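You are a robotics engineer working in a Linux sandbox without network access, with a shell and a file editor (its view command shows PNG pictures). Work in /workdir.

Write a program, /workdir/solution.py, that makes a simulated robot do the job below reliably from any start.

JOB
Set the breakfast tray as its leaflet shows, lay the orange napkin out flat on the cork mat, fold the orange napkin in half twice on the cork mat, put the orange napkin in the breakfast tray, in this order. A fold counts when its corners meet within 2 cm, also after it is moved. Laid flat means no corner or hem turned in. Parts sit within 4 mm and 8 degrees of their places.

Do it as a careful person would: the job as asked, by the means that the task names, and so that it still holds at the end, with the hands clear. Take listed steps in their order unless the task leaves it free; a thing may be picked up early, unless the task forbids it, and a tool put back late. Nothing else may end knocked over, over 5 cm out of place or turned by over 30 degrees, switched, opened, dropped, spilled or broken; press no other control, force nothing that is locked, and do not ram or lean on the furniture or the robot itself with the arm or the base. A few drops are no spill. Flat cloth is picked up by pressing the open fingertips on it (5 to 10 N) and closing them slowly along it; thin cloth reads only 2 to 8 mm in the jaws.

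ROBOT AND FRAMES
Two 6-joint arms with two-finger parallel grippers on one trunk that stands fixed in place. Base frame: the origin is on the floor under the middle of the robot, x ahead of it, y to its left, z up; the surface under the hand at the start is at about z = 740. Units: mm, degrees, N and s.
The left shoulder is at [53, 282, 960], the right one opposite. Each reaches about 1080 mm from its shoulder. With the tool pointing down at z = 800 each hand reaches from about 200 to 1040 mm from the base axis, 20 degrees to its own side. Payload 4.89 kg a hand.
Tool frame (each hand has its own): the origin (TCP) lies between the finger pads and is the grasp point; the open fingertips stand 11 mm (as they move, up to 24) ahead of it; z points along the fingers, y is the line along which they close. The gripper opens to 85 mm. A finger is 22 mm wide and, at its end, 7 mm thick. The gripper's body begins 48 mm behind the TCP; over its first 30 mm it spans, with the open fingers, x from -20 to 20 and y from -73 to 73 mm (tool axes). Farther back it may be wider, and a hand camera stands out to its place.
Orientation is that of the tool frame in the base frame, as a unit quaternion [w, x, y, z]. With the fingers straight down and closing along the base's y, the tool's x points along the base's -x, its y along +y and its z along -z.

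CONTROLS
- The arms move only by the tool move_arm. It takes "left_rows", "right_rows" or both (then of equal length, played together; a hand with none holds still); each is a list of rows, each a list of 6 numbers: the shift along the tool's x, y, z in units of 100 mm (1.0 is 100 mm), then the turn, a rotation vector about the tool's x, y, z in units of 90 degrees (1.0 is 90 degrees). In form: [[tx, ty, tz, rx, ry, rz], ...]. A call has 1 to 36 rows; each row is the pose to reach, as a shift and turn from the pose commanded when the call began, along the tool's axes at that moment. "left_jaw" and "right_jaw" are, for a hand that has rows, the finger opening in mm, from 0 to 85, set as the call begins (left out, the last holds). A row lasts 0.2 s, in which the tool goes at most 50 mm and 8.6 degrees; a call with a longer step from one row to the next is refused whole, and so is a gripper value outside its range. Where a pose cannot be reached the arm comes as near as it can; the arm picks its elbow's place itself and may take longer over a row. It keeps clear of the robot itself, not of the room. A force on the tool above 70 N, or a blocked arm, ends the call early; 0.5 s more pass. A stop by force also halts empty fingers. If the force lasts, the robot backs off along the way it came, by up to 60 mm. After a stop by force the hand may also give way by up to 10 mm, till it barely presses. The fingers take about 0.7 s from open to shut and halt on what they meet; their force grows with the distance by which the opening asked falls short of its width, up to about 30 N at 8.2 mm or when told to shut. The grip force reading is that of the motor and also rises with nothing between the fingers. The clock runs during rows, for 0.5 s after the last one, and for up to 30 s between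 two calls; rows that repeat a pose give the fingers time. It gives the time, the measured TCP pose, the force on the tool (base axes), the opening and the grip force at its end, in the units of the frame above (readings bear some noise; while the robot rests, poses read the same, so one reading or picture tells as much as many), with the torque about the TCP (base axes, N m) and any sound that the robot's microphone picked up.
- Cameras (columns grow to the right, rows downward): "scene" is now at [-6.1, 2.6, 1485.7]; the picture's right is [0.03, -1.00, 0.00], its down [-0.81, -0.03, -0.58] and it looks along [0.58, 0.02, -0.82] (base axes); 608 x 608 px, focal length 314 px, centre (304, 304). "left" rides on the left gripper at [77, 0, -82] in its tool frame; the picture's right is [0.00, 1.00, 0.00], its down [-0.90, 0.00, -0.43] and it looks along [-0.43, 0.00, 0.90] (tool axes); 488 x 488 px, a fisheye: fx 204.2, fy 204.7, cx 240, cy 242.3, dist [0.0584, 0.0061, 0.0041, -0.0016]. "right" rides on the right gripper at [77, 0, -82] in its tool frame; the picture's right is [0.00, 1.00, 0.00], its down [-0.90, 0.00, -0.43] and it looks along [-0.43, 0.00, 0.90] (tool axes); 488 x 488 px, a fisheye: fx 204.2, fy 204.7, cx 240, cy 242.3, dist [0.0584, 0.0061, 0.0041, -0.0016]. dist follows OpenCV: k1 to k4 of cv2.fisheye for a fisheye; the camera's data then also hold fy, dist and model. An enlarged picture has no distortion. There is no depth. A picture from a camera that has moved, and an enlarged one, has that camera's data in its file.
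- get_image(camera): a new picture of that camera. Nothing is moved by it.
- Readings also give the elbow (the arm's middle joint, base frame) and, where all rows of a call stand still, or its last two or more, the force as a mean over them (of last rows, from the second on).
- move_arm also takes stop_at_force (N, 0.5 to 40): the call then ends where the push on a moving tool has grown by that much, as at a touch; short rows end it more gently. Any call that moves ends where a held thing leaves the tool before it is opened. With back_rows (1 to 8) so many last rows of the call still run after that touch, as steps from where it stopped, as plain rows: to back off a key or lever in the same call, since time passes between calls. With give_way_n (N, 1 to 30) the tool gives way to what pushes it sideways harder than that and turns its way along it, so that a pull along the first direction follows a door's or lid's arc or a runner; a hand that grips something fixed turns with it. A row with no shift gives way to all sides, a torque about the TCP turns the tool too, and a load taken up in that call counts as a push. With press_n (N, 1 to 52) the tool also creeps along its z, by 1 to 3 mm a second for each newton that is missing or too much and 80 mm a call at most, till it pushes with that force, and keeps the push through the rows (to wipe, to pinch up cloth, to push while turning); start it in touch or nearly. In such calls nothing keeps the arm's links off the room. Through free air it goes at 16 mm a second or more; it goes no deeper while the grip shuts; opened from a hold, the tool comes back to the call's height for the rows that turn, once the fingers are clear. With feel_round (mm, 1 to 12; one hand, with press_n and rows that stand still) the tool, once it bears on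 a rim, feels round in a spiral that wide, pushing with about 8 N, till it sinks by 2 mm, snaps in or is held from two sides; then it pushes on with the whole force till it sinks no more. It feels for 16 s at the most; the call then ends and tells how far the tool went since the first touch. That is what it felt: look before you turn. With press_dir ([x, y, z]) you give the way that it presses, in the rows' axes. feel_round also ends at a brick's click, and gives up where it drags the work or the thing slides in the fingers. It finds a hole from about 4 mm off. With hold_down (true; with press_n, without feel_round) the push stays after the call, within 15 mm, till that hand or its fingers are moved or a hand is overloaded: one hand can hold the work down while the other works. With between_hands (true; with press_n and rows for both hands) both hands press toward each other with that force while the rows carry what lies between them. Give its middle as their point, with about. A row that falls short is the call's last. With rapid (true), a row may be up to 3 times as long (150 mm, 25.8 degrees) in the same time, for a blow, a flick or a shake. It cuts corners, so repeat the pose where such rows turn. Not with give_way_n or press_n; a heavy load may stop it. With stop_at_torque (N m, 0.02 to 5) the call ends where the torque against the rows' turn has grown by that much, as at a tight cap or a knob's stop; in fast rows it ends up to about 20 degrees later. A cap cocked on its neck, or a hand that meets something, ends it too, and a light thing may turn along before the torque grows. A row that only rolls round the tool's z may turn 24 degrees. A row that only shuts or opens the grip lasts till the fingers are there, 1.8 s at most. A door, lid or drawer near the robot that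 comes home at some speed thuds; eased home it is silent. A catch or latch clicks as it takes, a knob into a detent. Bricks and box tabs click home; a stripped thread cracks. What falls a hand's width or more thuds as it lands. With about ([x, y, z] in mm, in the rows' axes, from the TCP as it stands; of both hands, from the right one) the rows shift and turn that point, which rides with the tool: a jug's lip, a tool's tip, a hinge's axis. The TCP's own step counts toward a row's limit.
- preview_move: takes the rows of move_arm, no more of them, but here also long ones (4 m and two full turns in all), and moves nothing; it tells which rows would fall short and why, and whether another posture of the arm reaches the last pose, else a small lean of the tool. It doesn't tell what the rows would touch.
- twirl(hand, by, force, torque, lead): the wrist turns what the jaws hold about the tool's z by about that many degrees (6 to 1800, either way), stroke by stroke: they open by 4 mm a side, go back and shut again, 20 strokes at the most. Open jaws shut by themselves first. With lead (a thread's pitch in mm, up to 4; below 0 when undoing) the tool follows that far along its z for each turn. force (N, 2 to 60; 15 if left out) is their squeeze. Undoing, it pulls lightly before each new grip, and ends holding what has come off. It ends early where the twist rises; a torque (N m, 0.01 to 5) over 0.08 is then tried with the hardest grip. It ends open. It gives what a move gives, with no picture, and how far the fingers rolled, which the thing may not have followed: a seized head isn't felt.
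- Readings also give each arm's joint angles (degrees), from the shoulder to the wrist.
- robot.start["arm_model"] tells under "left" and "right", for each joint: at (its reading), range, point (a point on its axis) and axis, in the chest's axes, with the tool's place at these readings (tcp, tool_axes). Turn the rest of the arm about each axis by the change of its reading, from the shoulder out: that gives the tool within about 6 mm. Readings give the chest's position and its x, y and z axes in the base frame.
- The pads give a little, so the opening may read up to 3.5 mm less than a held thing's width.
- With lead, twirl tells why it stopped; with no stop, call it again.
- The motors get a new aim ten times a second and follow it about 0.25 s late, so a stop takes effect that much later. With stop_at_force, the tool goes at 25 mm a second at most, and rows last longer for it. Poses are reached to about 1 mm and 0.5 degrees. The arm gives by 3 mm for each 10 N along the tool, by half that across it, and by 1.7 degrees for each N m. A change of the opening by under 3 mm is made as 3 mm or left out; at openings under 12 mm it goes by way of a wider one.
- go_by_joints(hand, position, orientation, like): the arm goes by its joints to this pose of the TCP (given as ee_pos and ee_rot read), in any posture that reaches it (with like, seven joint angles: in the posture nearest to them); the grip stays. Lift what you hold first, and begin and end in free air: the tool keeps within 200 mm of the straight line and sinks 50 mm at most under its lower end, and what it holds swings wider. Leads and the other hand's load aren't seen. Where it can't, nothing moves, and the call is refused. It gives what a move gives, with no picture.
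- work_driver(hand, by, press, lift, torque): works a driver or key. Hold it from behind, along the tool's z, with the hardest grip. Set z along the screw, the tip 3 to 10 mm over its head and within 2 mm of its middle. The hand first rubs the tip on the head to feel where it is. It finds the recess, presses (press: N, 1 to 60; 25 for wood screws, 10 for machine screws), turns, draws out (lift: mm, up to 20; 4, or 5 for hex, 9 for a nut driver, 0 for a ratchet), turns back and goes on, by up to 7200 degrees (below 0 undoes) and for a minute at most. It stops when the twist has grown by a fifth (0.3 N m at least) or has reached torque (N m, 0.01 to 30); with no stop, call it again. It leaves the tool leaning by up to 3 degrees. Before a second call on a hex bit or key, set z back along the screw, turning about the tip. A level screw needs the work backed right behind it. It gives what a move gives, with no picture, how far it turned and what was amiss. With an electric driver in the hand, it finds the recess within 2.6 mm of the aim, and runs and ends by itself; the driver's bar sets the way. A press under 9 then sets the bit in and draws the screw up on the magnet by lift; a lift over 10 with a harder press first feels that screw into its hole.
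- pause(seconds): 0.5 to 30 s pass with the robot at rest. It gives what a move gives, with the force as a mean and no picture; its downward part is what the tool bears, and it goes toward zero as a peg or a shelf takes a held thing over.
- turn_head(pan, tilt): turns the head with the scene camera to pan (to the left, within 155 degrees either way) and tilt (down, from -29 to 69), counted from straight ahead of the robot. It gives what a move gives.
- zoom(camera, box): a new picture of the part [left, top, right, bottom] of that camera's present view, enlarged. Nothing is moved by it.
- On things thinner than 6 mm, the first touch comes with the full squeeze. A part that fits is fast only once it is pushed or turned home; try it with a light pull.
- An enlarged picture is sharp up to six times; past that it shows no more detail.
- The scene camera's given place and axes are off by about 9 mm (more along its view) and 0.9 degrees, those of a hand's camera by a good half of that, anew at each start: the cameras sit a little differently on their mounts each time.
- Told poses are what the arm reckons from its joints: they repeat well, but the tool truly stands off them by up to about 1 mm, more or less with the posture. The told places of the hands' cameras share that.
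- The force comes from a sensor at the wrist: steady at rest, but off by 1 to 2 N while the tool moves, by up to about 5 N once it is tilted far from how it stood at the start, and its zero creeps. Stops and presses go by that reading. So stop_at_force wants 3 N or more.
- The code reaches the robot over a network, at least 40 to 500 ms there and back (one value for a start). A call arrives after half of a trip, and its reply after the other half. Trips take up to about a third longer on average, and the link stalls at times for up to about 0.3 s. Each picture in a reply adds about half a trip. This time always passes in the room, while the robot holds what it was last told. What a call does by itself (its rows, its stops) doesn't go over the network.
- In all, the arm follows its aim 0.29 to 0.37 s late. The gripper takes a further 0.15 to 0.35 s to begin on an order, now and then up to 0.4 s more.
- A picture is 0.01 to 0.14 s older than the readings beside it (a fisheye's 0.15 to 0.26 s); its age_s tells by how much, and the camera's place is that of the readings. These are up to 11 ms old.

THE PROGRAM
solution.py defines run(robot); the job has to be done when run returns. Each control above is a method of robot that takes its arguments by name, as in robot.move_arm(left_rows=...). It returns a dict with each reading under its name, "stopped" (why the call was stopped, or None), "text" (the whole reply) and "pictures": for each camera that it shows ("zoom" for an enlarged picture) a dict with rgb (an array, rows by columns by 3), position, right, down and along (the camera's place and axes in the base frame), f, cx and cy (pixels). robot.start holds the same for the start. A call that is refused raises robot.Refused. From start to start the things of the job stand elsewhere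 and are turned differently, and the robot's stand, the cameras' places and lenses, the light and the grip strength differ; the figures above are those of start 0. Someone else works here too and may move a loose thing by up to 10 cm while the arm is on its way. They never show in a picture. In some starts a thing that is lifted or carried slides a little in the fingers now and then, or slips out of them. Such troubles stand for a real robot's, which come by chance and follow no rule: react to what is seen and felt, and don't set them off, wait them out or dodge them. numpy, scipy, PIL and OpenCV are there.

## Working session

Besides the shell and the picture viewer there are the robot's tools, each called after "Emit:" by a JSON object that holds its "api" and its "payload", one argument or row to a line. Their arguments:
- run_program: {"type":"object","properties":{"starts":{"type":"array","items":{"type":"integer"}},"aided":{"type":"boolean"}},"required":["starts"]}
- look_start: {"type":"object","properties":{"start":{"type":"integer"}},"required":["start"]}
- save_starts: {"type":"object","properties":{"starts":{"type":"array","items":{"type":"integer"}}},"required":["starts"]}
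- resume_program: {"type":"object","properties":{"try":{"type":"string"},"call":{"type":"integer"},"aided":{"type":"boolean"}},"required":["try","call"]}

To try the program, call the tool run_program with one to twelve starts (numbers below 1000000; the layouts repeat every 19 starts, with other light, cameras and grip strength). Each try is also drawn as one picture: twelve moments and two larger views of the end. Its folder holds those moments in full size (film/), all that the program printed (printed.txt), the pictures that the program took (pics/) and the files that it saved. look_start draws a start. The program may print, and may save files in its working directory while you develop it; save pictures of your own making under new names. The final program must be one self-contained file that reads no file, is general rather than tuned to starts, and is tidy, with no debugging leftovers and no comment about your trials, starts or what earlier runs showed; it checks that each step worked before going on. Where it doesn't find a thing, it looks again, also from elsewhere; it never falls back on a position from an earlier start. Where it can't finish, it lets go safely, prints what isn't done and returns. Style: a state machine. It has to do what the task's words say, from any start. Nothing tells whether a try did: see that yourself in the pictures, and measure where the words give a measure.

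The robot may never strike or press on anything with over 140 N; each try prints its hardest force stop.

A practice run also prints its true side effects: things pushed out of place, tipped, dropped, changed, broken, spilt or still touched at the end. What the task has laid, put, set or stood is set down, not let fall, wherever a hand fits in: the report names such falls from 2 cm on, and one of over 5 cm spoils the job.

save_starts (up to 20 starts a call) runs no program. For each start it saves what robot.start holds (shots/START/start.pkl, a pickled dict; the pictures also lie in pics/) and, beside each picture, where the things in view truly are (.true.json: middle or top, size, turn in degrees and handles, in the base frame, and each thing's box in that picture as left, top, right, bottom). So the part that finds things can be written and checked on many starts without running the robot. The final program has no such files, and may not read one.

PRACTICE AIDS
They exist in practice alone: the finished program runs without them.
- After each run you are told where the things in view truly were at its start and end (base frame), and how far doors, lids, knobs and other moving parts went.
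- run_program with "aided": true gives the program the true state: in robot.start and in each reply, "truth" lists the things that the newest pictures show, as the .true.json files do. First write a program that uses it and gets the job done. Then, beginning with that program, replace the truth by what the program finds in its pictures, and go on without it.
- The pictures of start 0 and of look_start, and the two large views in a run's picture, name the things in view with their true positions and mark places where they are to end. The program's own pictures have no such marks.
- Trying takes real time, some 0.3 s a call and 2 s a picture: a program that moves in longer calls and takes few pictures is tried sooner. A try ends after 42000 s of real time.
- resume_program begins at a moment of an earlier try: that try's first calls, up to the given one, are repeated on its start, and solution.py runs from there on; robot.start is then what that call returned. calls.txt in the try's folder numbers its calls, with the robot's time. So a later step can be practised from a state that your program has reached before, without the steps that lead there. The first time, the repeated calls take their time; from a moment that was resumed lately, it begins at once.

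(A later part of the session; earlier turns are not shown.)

```bash
cd /workdir; wc -l solution.py dev/p*.py; ls keep
```

```text
  2047 solution.py
   181 dev/p1_base.py
   141 dev/p2_see.py
   229 dev/p3_parts.py
   156 dev/p4_cloth.py
   214 dev/p5_body.py
   456 dev/p6_tray.py
   659 dev/p7_napkin.py
    11 dev/p9_main.py
  4094 total
dev053
dev056
dev058
dev072
dev074
dev077
dev080
```

```bash
cd /workdir; cat dev/p7_napkin.py
```

```text
PINCH_OPENING = 52.0
PINCH_FORCE = 7.0

# depth: how far inside the cloth's outline the middle of the open fingers comes down.
# tilt: if the outer finger is tilted down beside the cloth, it sweeps all layers up against the inner one.
Pinch = namedtuple("Pinch", "opening depth tilt")
ON_TOP = Pinch(42.0, 0.0, 0.0)
WIDER = Pinch(54.0, 0.0, 0.0)
TWO_LAYERS = Pinch(42.0, 16.5, 1.5)
FOUR_LAYERS = Pinch(36.0, 14.0, 4.0)
# Jaws that read less than this after a sweep have missed the lower layers.
ALL_LAYERS = 2.8

RIDGE = 16.0
EDGE_INSET = 8.0
CORNER_CLEARANCE = 65.0
LONGEST_HANG = 1.18 * NAPKIN_SIDE
RIGHTMOST = -165.0
JUT = 19.0
# How much a curl matters at the near right, far right, far left and near left corner, once folded.
CURL_WEIGHTS = (1.0, 0.3, 0.1, 0.3)
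# The lower fingertip's way under the jutting end: (ahead of the table's edge, above the table's top).
SCOOP = ((-30, 30), (-30, -30), (-3, -30), (-3, -30), (-3, -14), (-6, 0), (-6, 7))
SCOOP_GAPE = 42.0
# The second fold's way: (share of the span, height per span, share of the hand's first slant).
PAGE_TURN = ((0.03, 0.1, 1), (0.2, 0.29, 0.8), (0.5, 0.38, 0), (0.8, 0.23, -0.7), (0.95, 0.07, -0.7), (1, 0, -0.7))


def beside(edge, inset=EDGE_INSET):
    """The place, just inside an edge, for a pinch that closes along that edge."""
    return Corner(edge.tip + inset * heading(edge.inward), edge.inward + 90)


def turned_to(yaw, closing):
    """The hand's heading nearest to `yaw` at which its fingers close along the bearing `closing`."""
    return yaw + wrap(closing - 90.0 - yaw, 180.0)


def poised(hand, hold, opening, height):
    """The pose that has both fingertips at the same height above a hold."""
    down = leaning(hand, hold, opening, level_tips=True)
    return within_reach(hand, Pose(down.p + 11 * abs(down.R[2, 0]) * UP - height * down.R[:, 2], down.R))


def pinchable(hand, hold, opening, inside):
    """The hold, or the least turned one a little further `inside`, that level fingertips reach; or None."""
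    for turn in sorted(range(-90, 91, 10), key=abs):
        option = Hold(hold.tip + opening / 2 * abs(np.sin(np.radians(turn))) * inside, hold.yaw + turn)
        pose = poised(hand, option, opening, 0)
        if norm(level(pose.p + tip_length(opening) * pose.R[:, 2] - option.tip)) < 3:
            return option
    return None


class ClothHandling(PartRighting):
    """The moves by which the hands watch, pinch, carry and lay the napkin."""

    def __init__(self, body):
        super().__init__(body)
        self.holds = {}

    def effort(self, tips):
        """How awkward it is to have the fingertips at {hand: place}."""
        cost = sum(strain(hand, tip) ** 2 / 50 + 0.01 * norm(tip - shoulder(hand)) for hand, tip in tips.items())
        if len(tips) == 2:
            outward = bearing(sum(unit(tip - shoulder(hand)) for hand, tip in tips.items()))
            cost += 4 * (wrap(bearing(tips["left"] - tips["right"]) - outward - 90) / 45) ** 8
        return cost

    def share_out(self, items, place=lambda item: item):
        """Gives one or two items to the hands that reach their places best."""
        options = [dict(zip(hands, items)) for hands in itertools.permutations(SIDE, len(items))]
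        return min(options, key=lambda option: self.effort({hand: place(option[hand]) for hand in option}))

    def best_hand(self, *places):
        return min((hand for hand in SIDE if hand not in self.holds),
                   key=lambda hand: sum(self.effort({hand: place}) for place in places))

    def approach(self, goals, jaws):
        """Brings hands to their goals, once an idle hand is out of their way."""
        idle = {hand: self.parking(hand) for hand in SIDE if hand not in goals and hand not in self.holds}
        goals = {**idle, **goals}

        def one_by_one():
            return all([self.body.travel({hand: goal}, HOVER_Z, settle=2) for hand, goal in goals.items()])

        return self.body.travel(goals, HOVER_Z, jaws=jaws, settle=2) or one_by_one() or one_by_one()

    def watch(self, around, half):
        """The napkin as a free hand sees it from above, or None."""
        hand = self.best_hand(around)
        eye = around + sum(60 * unit(around - hold.tip) for hold in self.holds.values())
        eye = at_height(eye, TABLE_Z + 1.2 * max(half, 100))
        self.approach({hand: camera_over(hand, eye, bearing(eye - shoulder(hand)))}, 85)
        return find_cloth(self.body.zoom(hand, circle(around, half)), around, 1.3 * half, rack_of(self.tray))

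    def off_rim(self, hold, opening, inside):
        """The hold, moved `inside` till neither finger comes down on the tray's rim."""
        fingers = np.outer((-1, 1), (opening / 2 + 4) * heading(hold.yaw + 90))
        tips = (hold.tip + shift * inside for shift in range(0, 46, 3))
        tip = next((tip for tip in tips if np.abs(self.tray.outside_by(tip + fingers) + 3).min() > 18), hold.tip)
        return hold._replace(tip=self.surface(tip))

    def pinch(self, corners, kind=ON_TOP, yaw=None):
        """Pinches the cloth at {hand: corner}; tells whether every hand has got it."""
        body, opening = self.body, kind.opening
        sweep = opening / 2 if kind.tilt else 0.0

        def hold(hand):
            corner = corners[hand]
            easy = bearing(corner.tip - shoulder(hand))
            partner = {**self.holds, **corners}.get(OTHER[hand])
            if partner:
                camera_away = 0.7 if norm(partner.tip - corner.tip) < 180 else 0.3 * (len(corners) - 1)
                easy += camera_away * wrap(bearing(partner.tip - corner.tip) - easy)
            tip, inside = corner.tip + (kind.depth + sweep) * heading(corner.inward), heading(corner.inward - 90)
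            wanted = Hold(tip, turned_to(easy if yaw is None else yaw, corner.inward))
            return pinchable(hand, self.off_rim(wanted, opening, inside), opening, inside)

        def pose(hand, height):
            (place, turn), inward = poised(hand, holds[hand], opening, height), corners[hand].inward
            outer_finger_down = spin(heading(inward - 90), kind.tilt)
            return Pose(place - sweep * heading(inward), outer_finger_down @ turn)

        holds = {hand: hold(hand) for hand in corners}
        if not (all(holds.values()) and self.approach({hand: pose(hand, 45) for hand in corners}, opening)
                and body.move({hand: [pose(hand, 5)] for hand in corners}, speed=120)):
            return False
        body.stay(corners, 3, press_n=PINCH_FORCE)
        step = {hand: sweep / 3 * heading(corner.inward) for hand, corner in corners.items()}
        for share in (2 / 3, 1 / 3) if sweep else (1 / 3,):
            body.nudge(step, 3, share * opening, press_n=PINCH_FORCE)
        body.nudge(step, 3, 0)
        body.nudge(dict.fromkeys(corners, 14 * UP), 4)
        self.holds.update(holds)
        return self.gripping()

    def seize(self, corners, yaw=None):
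        """Pinches, and pinches more widely with a hand that has come up empty."""
        for kind in (ON_TOP, WIDER):
            if self.pinch(corners, kind, yaw):
                return True
            self.release([hand for hand in corners if self.body.opening(hand) <= 0.4])
            corners = {hand: corner for hand, corner in corners.items() if hand not in self.holds}
            if not corners:
                break
        return False

    def press_corner(self, tip, inward, clearance):
        """Strokes outward over a corner, at a clearance from the mat, and presses it down."""
        opening, inside = 30.0, heading(inward)
        for hand in sorted(SIDE, key=lambda hand: self.effort({hand: tip})):
            yaw = turned_to(bearing(tip - shoulder(hand)), inward)
            hold = pinchable(hand, Hold(self.surface(tip + 27 * inside), yaw), opening, inside)
            if hold:
                ready, *stroke = (poised(hand, hold._replace(tip=hold.tip + back * inside), opening, clearance + up)
                                  for back, up in ((48, 45), (42, 12), (22, 2), (0, 0)))
                if self.approach({hand: ready}, opening) and self.body.move({hand: stroke}, 60):
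                    self.body.stay([hand], 6, press_n=5)
                    self.body.nudge({hand: 30 * UP}, 3)
                return

    def gripping(self):
        return all(self.body.opening(hand) > 0.4 for hand in self.holds)

    def carry(self, stages, speed=200.0):
        """Takes the holding hands through [{hand: hold}]; tells whether they still have the cloth."""
        paths = {hand: [] for hand in self.holds}
        for stage in stages:
            count = 1 + int(max(max(norm(stage[hand].tip - hold.tip) / (speed * ROW_SECONDS),
                                    norm(np.subtract(stage[hand][1:], hold[1:])) / ROW_TURN)
                                for hand, hold in self.holds.items()))
            for hand, hold in self.holds.items():
                steps = zip(*(np.linspace(now, then, count + 1) for now, then in zip(hold, stage[hand])))
                paths[hand] += [leaning(hand, Hold(*step)) for step in steps][1:]
            self.holds = dict(stage)
        for _ in range(3):
            if self.body.move(paths, speed=245):
                return self.gripping()
            if not (self.body.felt_slip() and self.gripping()):
                break
            done = np.argmin(sum(norm([pose.p - self.body.pose(hand).p for pose in paths[hand]]) for hand in paths))
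            paths = {hand: path[done:] for hand, path in paths.items()}
        return False

    def lifted(self, height):
        """The holds at a height, drawn back from the table's edge so that the cloth cannot fall past it."""
        nearest = min(self.mat.local(hold.tip)[0] for hold in self.holds.values())
        back = max(TABLE_FRONT + 70 - nearest, 0) * self.mat.ahead
        return {hand: hold._replace(tip=at_height(hold.tip + back, MAT_Z + height)) for hand, hold in self.holds.items()}

    def release(self, hands=SIDE):
        """Opens hands and lifts them off; the last ones to carry the cloth set it down first."""
        body = self.body
        hands = [hand for hand in hands if self.holds.pop(hand, None)]
        drops = {hand: MAT_Z + 50 - body.pose(hand).p[2] for hand in hands if body.opening(hand) > 0.4}
        if not self.holds and any(drop < -10 for drop in drops.values()):
            body.move({hand: [within_reach(hand, body.shifted(hand, drop * UP))] for hand, drop in drops.items()}, 150)
        if hands:
            body.stay(hands, 2, jaws=PINCH_OPENING)
            body.move({hand: [body.raised(hand, HOVER_Z - 50)] for hand in hands}, speed=100)

    def abreast(self, middle, way, width):
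        """The places of the holding hands on either side of `middle`, across the bearing `way`."""
        if len(self.holds) == 1:
            return dict.fromkeys(self.holds, middle)
        return self.share_out([middle + side * width / 2 * heading(way + 90.0) for side in (-1, 1)])

    def lay_effort(self, tail, way, width, length, drag):
        ends = self.abreast(tail + length * heading(way), way, width)
        starts = {hand: tip + (length + 15) * UP - (length + drag) * heading(way) for hand, tip in ends.items()}
        local = self.mat.local(np.array([*ends.values(), *starts.values()]))
        astray = np.maximum(np.maximum((-195, RIGHTMOST) - local, local - (210, 400)), 0)
        return self.effort(ends) + self.effort(starts) / 2 + np.sum(astray ** 2) / 10

    def plan_lay(self, width, length, drag, worker, turns):
        """Where to leave the cloth's tail for the worker hand, and which way to draw it."""
        def cost(option):
            tail, way = option
            ends = self.abreast(tail + length * heading(way), way, width)
            tails = tail + np.outer((-30, 110), heading(way))
            widest = self.mat.local(tail + 0.5 * length * heading(way))
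            return (self.lay_effort(tail, way, width, length, drag)
                    + 3 * self.effort({**ends, worker: (tail + ends.get(worker, tail)) / 2})
                    + 0.05 * norm(tail - self.mat.centre)
                    + 5 * np.maximum(self.mat.outside_by(tails), 0).sum() + np.sum(np.minimum(widest + 50, 0) ** 2) / 5)

        spots = itertools.product(range(-120, 151, 30), repeat=2)
        return min(((self.mat.point(*spot, MAT_Z), self.mat.yaw + turn)
                    for spot in spots for turn in turns), key=cost)

    def tauten(self):
        """Draws the hands apart till they feel the cloth between them; tells how much width that gained."""
        apart = unit(self.holds["left"].tip - self.holds["right"].tip)

        def wider(by):
            return {hand: hold._replace(tip=hold.tip + by / 2 * SIDE[hand] * apart) for hand, hold in self.holds.items()}

        def span():
            return (self.body.fingertips("left") - self.body.fingertips("right")) @ apart

        before = span()
        self.body.move({hand: [leaning(hand, hold)] for hand, hold in wider(130).items()}, speed=10, stop_at_force=3.5)
        gain = span() - before - 5
        self.holds = wider(gain)
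        return gain

    def lay(self, tail, way, width, length, drag, slack=False, flap=0.0, sides=None):
        """Lets the held cloth hang free, then draws it along `way` while lowering it.

        A flap that hangs in front of the hands is kept off the table till the end.
        `sides` may tell in which direction from the middle each hand is to be.
        """
        def stages(*path):
            return [{hand: self.holds[hand]._replace(tip=tail + ahead * heading(way) + width / 2 * side + height * UP,
                                                     yaw=yaws[hand])
                     for hand, side in sides.items()} for ahead, height in path]

        head = tail + length * heading(way)
        sides = sides or {hand: unit(tip - head) for hand, tip in self.abreast(head, way, width).items()}
        if len(sides) == 1:
            yaws = {hand: turned_to(bearing(head - shoulder(hand)), way) for hand in sides}
        else:
            turn = wrap(bearing(sides["left"]) - bearing(self.holds["left"].tip - self.holds["right"].tip))
            yaws = {hand: hold.yaw + turn for hand, hold in self.holds.items()}
        hanging, touching = (-drag, length + 20), (55 - drag, length - 25)
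        if not (self.carry([self.lifted(0.7 * length)]) and self.carry(stages(hanging) * 5)):
            return False
        if slack:
            width += self.tauten()
            rightmost = self.mat.local(head + width / 2 * sides["right"])[1]
            tail = tail + max(RIGHTMOST - rightmost, 0) * self.mat.left
        return (self.carry(stages(hanging, hanging, touching, (length + 35 - drag, 25 + flap)), 130)
                and self.carry(stages((length - 15, 15 + flap), (length, 6), (length, 6)), 80))


class NapkinSpreading(ClothHandling):
    """States that lay the napkin out flat on the mat. They pinch clear of its corners, which would stay creased."""
< truncated lines 280-384 >
...rker: beside(edge, 13 + 6 * (tries % 3 == 2))}):
            return self.regroup if tries % 2 else self.inspect_napkin
        if (edge.tip - other.tip) @ self.mat.ahead > 0:
            self.worker = OTHER[self.worker]
        return self.lay_across if len(self.holds) == 2 else self.draw_out

    def lay_across(self):
        """Stretches the napkin between both hands, and lays it down with its tail toward the robot."""
        width, length = norm(level(self.holds["left"].tip - self.holds["right"].tip)) - 20, 0.8 * NAPKIN_SIDE
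        tail, way = self.plan_lay(width, length, 70, self.worker, range(-45, 46, 15))
        if not self.lay(tail, way, width, length, 70, slack=True):
            return self.regroup
        self.expected = (self.holds["left"].tip + self.holds["right"].tip - length * heading(way)) / 2 - 6 * UP
        self.release([self.worker])
        self.cloth = self.watch(self.expected, 230)
        if not self.cloth or self.near_sides():
            return self.inspect_napkin
        self.tail = self.cloth.farthest_corner(-heading(way - 25 * SIDE[self.worker]))
        return self.take_next_edge

    def take_next_edge(self):
        """Moves the free hand on to the edge on its own side of the tail; now and then it starts afresh."""
        if self.attempt("work along the napkin's edges", 48) % 4 == 3:
            return self.regroup
        hand, self.worker = self.worker, OTHER[self.worker]
        edge = self.cloth.along_from(self.tail, -SIDE[hand] * CORNER_CLEARANCE)
        return self.lay_across if self.seize({hand: beside(edge, 10)}) else self.regroup

    def seize_sides(self):
        return self.seize(self.share_out([beside(edge) for edge in self.near_sides()], lambda grip: grip.tip))

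    def take_sides(self):
        return self.spread if self.seize_sides() else self.sides_missed

    def turn_over(self):
        """Has the napkin laid on its other face, so that what is tucked under comes on top."""
        self.just_spread = False
        return self.lay_across if self.seize_sides() else self.sides_missed

    def turn_round(self):
        """Has the napkin spread anew with a side hem toward the robot, if possible the one by the blunt corner."""
        def grips(far):
            edges = self.cloth.sides_by_hem(self.mat.yaw + 90 * SIDE[far], CORNER_CLEARANCE) or []
            return dict(zip((OTHER[far], far), sorted(map(beside, edges), key=lambda edge: edge.tip @ self.mat.ahead)))

        def cost(option):
            return (sum(strain(hand, edge.tip) ** 2 / 100 for hand, edge in option.items())
                    + min(norm(edge.tip - self.hook) for edge in option.values()))

        best = min(filter(None, map(grips, SIDE)), key=cost, default=None)
        return self.spread if best and self.seize(best, self.mat.yaw) else self.sides_missed

    def sides_missed(self):
        """Looks again, and after every second miss starts afresh from the napkin's middle."""
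        self.release()
        return self.take_heap if self.attempt("get hold of the napkin's sides", 12) % 2 else self.inspect_napkin

    def spread(self):
        """Lays the napkin toward the robot, so that the flap in front of the hands unfolds over the table's edge."""
        length = NAPKIN_SIDE - CORNER_CLEARANCE - RIDGE
        width = norm(self.holds["left"].tip - self.holds["right"].tip) - 8
        tail = self.mat.point(TABLE_FRONT - 30 + length, 0, MAT_Z)
        self.expected = self.mat.point(-80, 0, MAT_Z)
        if not self.lay(tail, self.mat.yaw + 180, width, length, 90, slack=True, flap=40):
            return self.regroup
        self.release(self.share_out([self.mat.point(100, 0, MAT_Z)]))
        self.cloth = self.watch(self.expected, 220)
        if not self.cloth or self.cloth.area < 0.5 * NAPKIN_SIDE ** 2:
            return self.regroup
        self.release()
        self.spreadings += 1
        self.just_spread, self.gaps = True, []
        return self.slide_back

    def slide_back(self):
        """Presses on the napkin near its far hem, and slides it to the middle of the mat."""
        body = self.body
        hem = self.cloth.side_facing(self.mat.ahead)
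        start, end = hem.tip - 40 * self.mat.ahead, self.mat.point(NAPKIN_SIDE / 2 - 40, 0, MAT_Z)
        hand = self.best_hand(start, end)
        hold = Hold(start, self.mat.yaw)
        last = poised(hand, hold._replace(tip=end), 85, 3)
        first = Pose(last.p + start - end, last.R)
        if self.approach({hand: above(first, 40)}, 85) and body.move({hand: [first]}, 120):
            body.stay([hand], 2, press_n=4)
            body.nudge({hand: end - start}, 16, press_n=4)
            body.nudge({hand: 30 * UP}, 2)
        self.expected = self.mat.point(0, 0, MAT_Z)
        return self.inspect_napkin


class NapkinServing(NapkinSpreading):
    """States that fold the napkin and put it in the tray."""

    def __init__(self, body):
        super().__init__(body)
        self.closed_side = None
        self.bite = self.grips_tried = 0

    def scoop_hold(self, left, slant, ahead, up, opening):
        """The hand, and the slanted hold that has its lower fingertip this far from the table's edge."""
        tip = self.mat.point(TABLE_FRONT + ahead, left, TABLE_Z + up)
        hand = self.best_hand(self.mat.point(200, left))
        yaw = turned_to(bearing(tip - shoulder(hand)), self.mat.yaw)
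        across = spin(self.mat.left, -slant) @ self.mat.ahead
        return hand, Hold(tip + opening / 2 * across, yaw, slant * np.sign(wrap(self.mat.yaw - yaw)))

    def scoop_way(self, left, slant):
        """The hand, its opening, and the poses that take its lower finger under the jutting end."""
        opening = SCOOP_GAPE / np.sin(np.radians(slant))
        holds = [self.scoop_hold(left, slant, *place, opening) for place in SCOOP]
        return holds[0][0], opening, [leaning(*hold, opening) for hold in holds]

    def scoop_slant(self, left):
        """The greatest slant for which the trunk leaves room; 0 if there is none."""
        for slant in range(55, 33, -3):
            hand, _, poses = self.scoop_way(left, slant)
            if all(clear_of_trunk(hand, pose) for pose in poses):
                return slant
        return 0

    def plan_strip(self):
        """Where to lay the napkin once folded: if the trunk leaves room, with one end over the table's edge."""
        left = max((0, -20, -40), key=lambda left: self.scoop_slant(left + 15))
        return self.mat.point(TABLE_FRONT - JUT + NAPKIN_SIDE / 2 if self.scoop_slant(left + 15) else 0, left, MAT_Z)

    def far_hand(self, turn):
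        """The hand that takes the side facing `turn`, which is to be the strip's far end."""
        return self.best_hand(self.mat.point(NAPKIN_SIDE / 2, 0)) if turn == 0 else "left" if turn > 0 else "right"

    def fold_cost(self, turn):
        """How ill it suits to fold the napkin turned by so much: a curled corner must not end on top."""
        curls = np.maximum(np.roll(self.gaps, -turn // 90) - 6, 0)
        far, half = self.far_hand(turn), NAPKIN_SIDE / 2 * self.mat.ahead
        places = (far, self.expected + half), (OTHER[far], self.cloth.centre - spin(UP, turn) @ half)
        return curls @ CURL_WEIGHTS + abs(turn) / 45 + sum(strain(*place) ** 2 for place in places) / 1000

    def fold_once(self):
        """Pinches up both ends of the fold line, and lays the two hanging halves down on each other."""
        self.steps_done, self.grips_tried, self.expected = 2, -1, self.plan_strip()
        mat, half, turn = self.mat, NAPKIN_SIDE / 2, min((0, 90, -90), key=self.fold_cost)
        far = self.far_hand(turn)
        sides = {far: mat.ahead, OTHER[far]: -mat.ahead}
        edges = {hand: beside(self.cloth.side_facing(spin(UP, turn) @ side)) for hand, side in sides.items()}
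        toward_top_layer = 2 * heading(mat.yaw + turn + 90)
        edges = {hand: edge._replace(tip=edge.tip + toward_top_layer) for hand, edge in edges.items()}
        width = norm(edges["left"].tip - edges["right"].tip)
        if not self.pinch(edges, yaw=mat.yaw + turn if turn else None):
            return self.inspect_napkin
        laid = self.lay(self.expected + half / 2 * mat.left, mat.yaw - 90, width, half - RIDGE, 70, sides=sides)
        return self.check_strip if laid else self.regroup

    def check_strip(self):
        self.release()
        self.cloth, half = self.watch(self.expected, 210), NAPKIN_SIDE / 2
        self.grips_tried += 1
        if not (self.grips_tried < 3 and self.cloth
                and self.cloth.is_neat((half - 11, half + 11), (NAPKIN_SIDE - 18, NAPKIN_SIDE + 18), 20)):
            return self.inspect_napkin
        return self.scoop_end if self.jut() > 5 else self.sweep_end

    def strip_end(self, sign):
        """The place to hold at the strip's far (1) or near (-1) end."""
        outward = sign * self.mat.ahead
        crease = self.cloth.corner_facing(outward - self.mat.left)
        bulge = ((self.cloth.outline[norm(self.cloth.outline - crease) < 80] - crease) @ self.mat.left).min()
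        return self.cloth.edge_near(crease + (83 + bulge) * self.mat.left, bearing(-outward))

    def jut(self):
        return TABLE_FRONT + NAPKIN_SIDE - self.mat.local(self.strip_end(1).tip)[0]

    def scoop_end(self):
        """Brings a finger up under the end that juts over the table's edge, and grips both layers flat."""
        body, left = self.body, self.mat.local(self.strip_end(-1).tip)[1]
        slant = max(self.scoop_slant(left) - 7 * self.grips_tried, 31)
        hand, opening, (ready, *way_in) = self.scoop_way(left, slant)
        if not (self.approach({hand: ready}, opening) and body.move({hand: way_in}, 60, settle=1)):
            return self.check_strip
        for narrower in np.linspace(opening, 20, 4)[1:]:
            _, hold = self.scoop_hold(left, slant, *SCOOP[-1], narrower)
            body.move({hand: [body.pose(hand), leaning(hand, hold, narrower)]}, 15, narrower)
        body.stay([hand], jaws=0)
        self.holds[hand], self.bite = hold, self.jut()
        return self.fold_twice if self.gripping() else self.check_strip

    def sweep_end(self):
        """Sweeps up an end that lies on the mat."""
        end, self.bite = self.strip_end(-1), TWO_LAYERS.depth + TWO_LAYERS.opening / 2
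        hand = self.best_hand(end.tip, self.strip_end(1).tip)
        caught = self.pinch({hand: end}, TWO_LAYERS) and ALL_LAYERS < self.body.opening(hand) < 7
        return self.fold_twice if caught else self.check_strip

    def fold_twice(self):
        """Turns the held end of the strip over onto the other end."""
        (hand, (start, yaw, slant)), = self.holds.items()
        ahead, far_end = self.mat.ahead, self.strip_end(1).tip
        open_corner = self.cloth.farthest_corner(ahead + 0.6 * self.mat.left).tip
        span = ((open_corner - start) @ ahead - self.bite + 2) * ahead + 5 * self.mat.left
        holds = [Hold(at_height(start + share * span, MAT_Z + 12 + rise * norm(span)), yaw, tilt * slant)
                 for share, rise, tilt in PAGE_TURN]
        if self.carry([{hand: hold} for hold in holds], 100):
            self.body.stay([hand], jaws=20)
            self.body.move({hand: [leaning(hand, holds[-1]._replace(tip=holds[-1].tip + 12 * (ahead + UP)))]}, 30)
        self.release()
        self.expected, self.closed_side = far_end - NAPKIN_SIDE / 4 * ahead, heading(self.mat.yaw - 135)
        self.cloth = self.watch(self.expected, 160)
        return self.press_top_corner if self.is_square() else self.inspect_napkin

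    def is_square(self):
        side = (NAPKIN_SIDE / 2 - 12, NAPKIN_SIDE / 2 + 21)
        return self.cloth is not None and self.cloth.is_neat(side, side, 16)

    def corners_meet(self):
        """Looks closely at the folded napkin's open corner."""
        tip = self.cloth.corner_facing(-self.closed_side)
        corner = self.watch(tip, 48)
        return corner is not None and corner.fanning(unit(tip - self.cloth.centre)) < 16

    def press_top_corner(self):
        """Presses down the one corner that no other layer weighs on."""
        tip = self.cloth.corner_facing(-self.closed_side)
        self.press_corner(tip, bearing(self.cloth.centre - tip), 11)
        self.cloth = self.watch(self.cloth.centre, 160)
        return self.check_tray if self.is_square() and self.corners_meet() else self.inspect_napkin

    def check_tray(self):
        """Makes sure where the tray stands now."""
        self.attempt("find the tray again", 3)
        self.steps_done = 3
        self.approach({"right": camera_over("right", self.tray.point(-30, 30, 1050), self.tray.yaw)}, 85)
        rough = find_slab(self.body.look("right"), TRAY_SIZE, self.tray.centre, self.tray.yaw)
        view = self.body.zoom("right", circle(self.tray.centre, 250))
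        tray, seen = max((refine_slab(view, guess) for guess in (self.tray, rough) if guess), key=lambda fit: fit[1])
        if seen < 0.3:
            return self.check_tray
        self.tray = tray
        return self.serve

    def serve(self):
        """Draws the folded napkin by its closed corner, low over the rim and into the tray."""
        thinnest = 0 if self.attempt("put the napkin in the tray", 12) % 2 else ALL_LAYERS - 0.5
        corner = self.cloth.corner_facing(self.closed_side)
        way, goal, lead = bearing(corner - self.cloth.centre), self.tray.point(0, 38, TRAY_FLOOR_Z), 74.0
        if self.pinch({"right": Corner(corner, way + 180)}, FOUR_LAYERS) and self.body.opening("right") > thinnest:
            stages = [self.lifted(20)]
            tip, yaw, _ = self.holds["right"]
            while norm(goal - tip + lead * heading(way)) > 110 and len(stages) < 25:
                turn = np.clip(wrap(bearing(goal - tip) - way), -20, 20)
                way, yaw = way + turn, yaw + turn
                tip = at_height(tip + 30 * heading(way), MAT_Z + 45)
                stages.append({"right": Hold(tip, yaw)})
            stages += [{"right": Hold(goal + share * lead * heading(way) + height * UP, yaw)}
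                       for share, height in ((0.3, 35), (1, 10))][len(stages) == 1:]
            self.carry(stages, 80)
            self.closed_side = heading(way + wrap(yaw_of(self.body.pose("right")) - yaw))
            self.expected = at_height(self.body.fingertips("right") - lead * self.closed_side, TRAY_FLOOR_Z)
        self.release()
        return self.check_served

    def check_served(self):
        self.cloth = self.watch(self.expected, 160)
        if not self.is_square():
            return self.inspect_napkin
        if self.tray.outside_by(self.cloth.outline).max() > 0:
            return self.serve
        if not self.corners_meet():
            return self.inspect_napkin
        self.steps_done = 4
        return None

    def stand_clear(self):
        """Sets down whatever the hands hold, and takes them away from the work."""
        self.release()
        if self.holding():
            self.start_over()
        self.approach({}, 85)
```

```bash
cd /workdir; sed -n 278,386p dev/p7_napkin.py; cat dev/p9_main.py
```

```text
class NapkinSpreading(ClothHandling):
    """States that lay the napkin out flat on the mat. They pinch clear of its corners, which would stay creased."""

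    def __init__(self, body):
        super().__init__(body)
        self.cloth = self.expected = self.tail = self.length = self.hook = None
        self.worker, self.spreadings = "right", 0
        self.just_spread, self.gaps = False, []

    def find_napkin(self):
        tries = self.attempt("find the napkin", 8)
        self.steps_done = 1
        self.release()
        cloth = self.watch(self.mat.point(0, (280, 0, -300, 450)[tries % 4], MAT_Z), 300)
        if cloth is None:
            return self.find_napkin
        self.expected = cloth.centre
        return self.inspect_napkin

    def near_sides(self):
        return self.cloth.sides_by_hem(self.mat.yaw + 180, CORNER_CLEARANCE)

    def inspect_napkin(self):
        self.attempt("lay the napkin out flat", 45)
        self.steps_done = 1
        self.release()
        self.cloth = cloth = self.watch(self.expected, 250)
        if cloth is None:
            return self.find_napkin
        self.expected, moved = cloth.centre, norm(cloth.centre - self.expected)
        if moved > 80:
            return self.inspect_napkin
        whole = (NAPKIN_SIDE - 15, NAPKIN_SIDE + 15)
        if cloth.measures(whole, whole, 45):
            return self.inspect_corners if self.mat.outside_by(cloth.outline).max() < -3 else self.slide_back
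        spread_in_vain, self.just_spread = self.just_spread, False
        if self.near_sides():
            return self.turn_over if spread_in_vain else self.take_sides
        if cloth.area < 0.35 * NAPKIN_SIDE ** 2 or not cloth.corners():
            return self.take_heap
        self.tail = min(cloth.corners(), key=lambda tail: 2 * abs(tail.angle - 90) - norm(tail.tip - cloth.centre))
        return self.take_edge

    def corner_gap(self, tip):
        """How far the cloth falls short of a corner. It is seen from outside, so that a raised tip counts too."""
        hand = "left" if (tip - self.cloth.centre) @ self.mat.left > 0 else "right"
        outside = SIDE[hand] * self.mat.left
        self.approach({hand: camera_over(hand, at_height(tip + 200 * outside, HOVER_Z - 20), bearing(-outside))}, 85)
        return (find_cloth(self.body.zoom(hand, circle(tip, 85)), tip, 55) or self.cloth).gap_to(tip)

    def inspect_corners(self):
        """Presses curled corners down while that helps; one that stays blunt has to be drawn over the table's edge."""
        cloth, before = self.cloth, max(self.gaps, default=np.inf)
        tips = [cloth.corner_facing(heading(self.mat.yaw + turn)) for turn in (-135, -45, 45, 135)]
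        self.gaps = [self.corner_gap(tip) for tip in tips]
        curled = [tip for tip, gap in zip(tips, self.gaps) if gap > 14 or cloth.is_blunt(tip)]
        if curled and max(self.gaps) < before - 3:
            for tip in curled:
                self.press_corner(tip, bearing(cloth.centre - tip), 3)
            return self.inspect_napkin
        hooks = [tip for tip, gap in zip(tips, self.gaps) if gap > 22 or cloth.is_blunt(tip)]
        self.hook = max(hooks, key=cloth.gap_to, default=None)
        if self.hook is None or self.spreadings >= 7 or not self.near_sides():
            return self.fold_once
        return self.turn_round if (self.hook - cloth.centre) @ self.mat.ahead > 0 else self.turn_over

    def regroup(self):
        """Goes on with a hand that still has the napkin, if there is one."""
        holders = [hand for hand in self.holds if self.body.opening(hand) > 0.4]
        self.release(set(SIDE) - set(holders[:1]))
        self.approach({}, 85)
        self.length = LONGEST_HANG
        return self.draw_out if holders else self.inspect_napkin

    def take_heap(self):
        self.length = 0.9 * NAPKIN_SIDE
        hand = self.best_hand(self.cloth.centre)
        middle = Corner(self.cloth.centre, bearing(self.cloth.centre - shoulder(hand)) + 90)
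        return self.draw_out if self.seize({hand: middle}) else self.inspect_napkin

    def draw_out(self):
        """Hangs the napkin from one hand and lays it out long; a corner ends up as its tail."""
        (holder,), (self.worker,) = self.holds, set(SIDE) - set(self.holds)
        tail, way = self.plan_lay(0, self.length, 140, self.worker, range(0, 360, 15))
        self.expected = tail + 0.55 * self.length * heading(way)
        self.cloth = self.lay(tail, way, 0, self.length, 140) and self.watch(tail + 100 * heading(way), 200)
        if self.cloth:
            reach = norm(self.holds[holder].tip - self.cloth.outline).max()
            if reach < 0.91 * NAPKIN_SIDE:
                self.release()
            if reach < NAPKIN_SIDE / 2:
                self.cloth = self.watch(self.cloth.centre, 200)
        if not self.cloth:
            return self.inspect_napkin
        self.tail = self.cloth.farthest_corner(-heading(way))
        return self.take_edge

    def take_edge(self):
        """Pinches the straighter of the two edges that meet at the tail; a tight bundle is taken nearer its tip."""
        tries = self.attempt("get hold of an edge of the napkin", 36)
        self.length = LONGEST_HANG
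        self.worker = self.best_hand(self.tail.tip, self.mat.point(0, 300))
        clearance = CORNER_CLEARANCE if self.cloth.area > 0.22 * NAPKIN_SIDE ** 2 else CORNER_CLEARANCE / 2
        edges = [self.cloth.along_from(self.tail, way * clearance) for way in (-1, 1)]
        edge, other = sorted(edges, key=lambda edge: abs(edge.angle - 180) - norm(edge.tip - self.tail.tip)
                             - 0.1 * edge.tip @ self.mat.ahead + 50 * (abs(self.mat.outside_by(edge.tip)) < 30))
        if not self.seize({self.worker: beside(edge, 13 + 6 * (tries % 3 == 2))}):
            return self.regroup if tries % 2 else self.inspect_napkin
        if (edge.tip - other.tip) @ self.mat.ahead > 0:


def run(robot):
    job = NapkinServing(Body(robot))
    state = job.find_mat
    try:
        while state:
            state = state()
    except (Stuck, robot.Refused) as trouble:
        print(f"Stopped: {trouble}. Not done: {', '.join(STEPS[job.steps_done:])}.")
    job.stand_clear()
```

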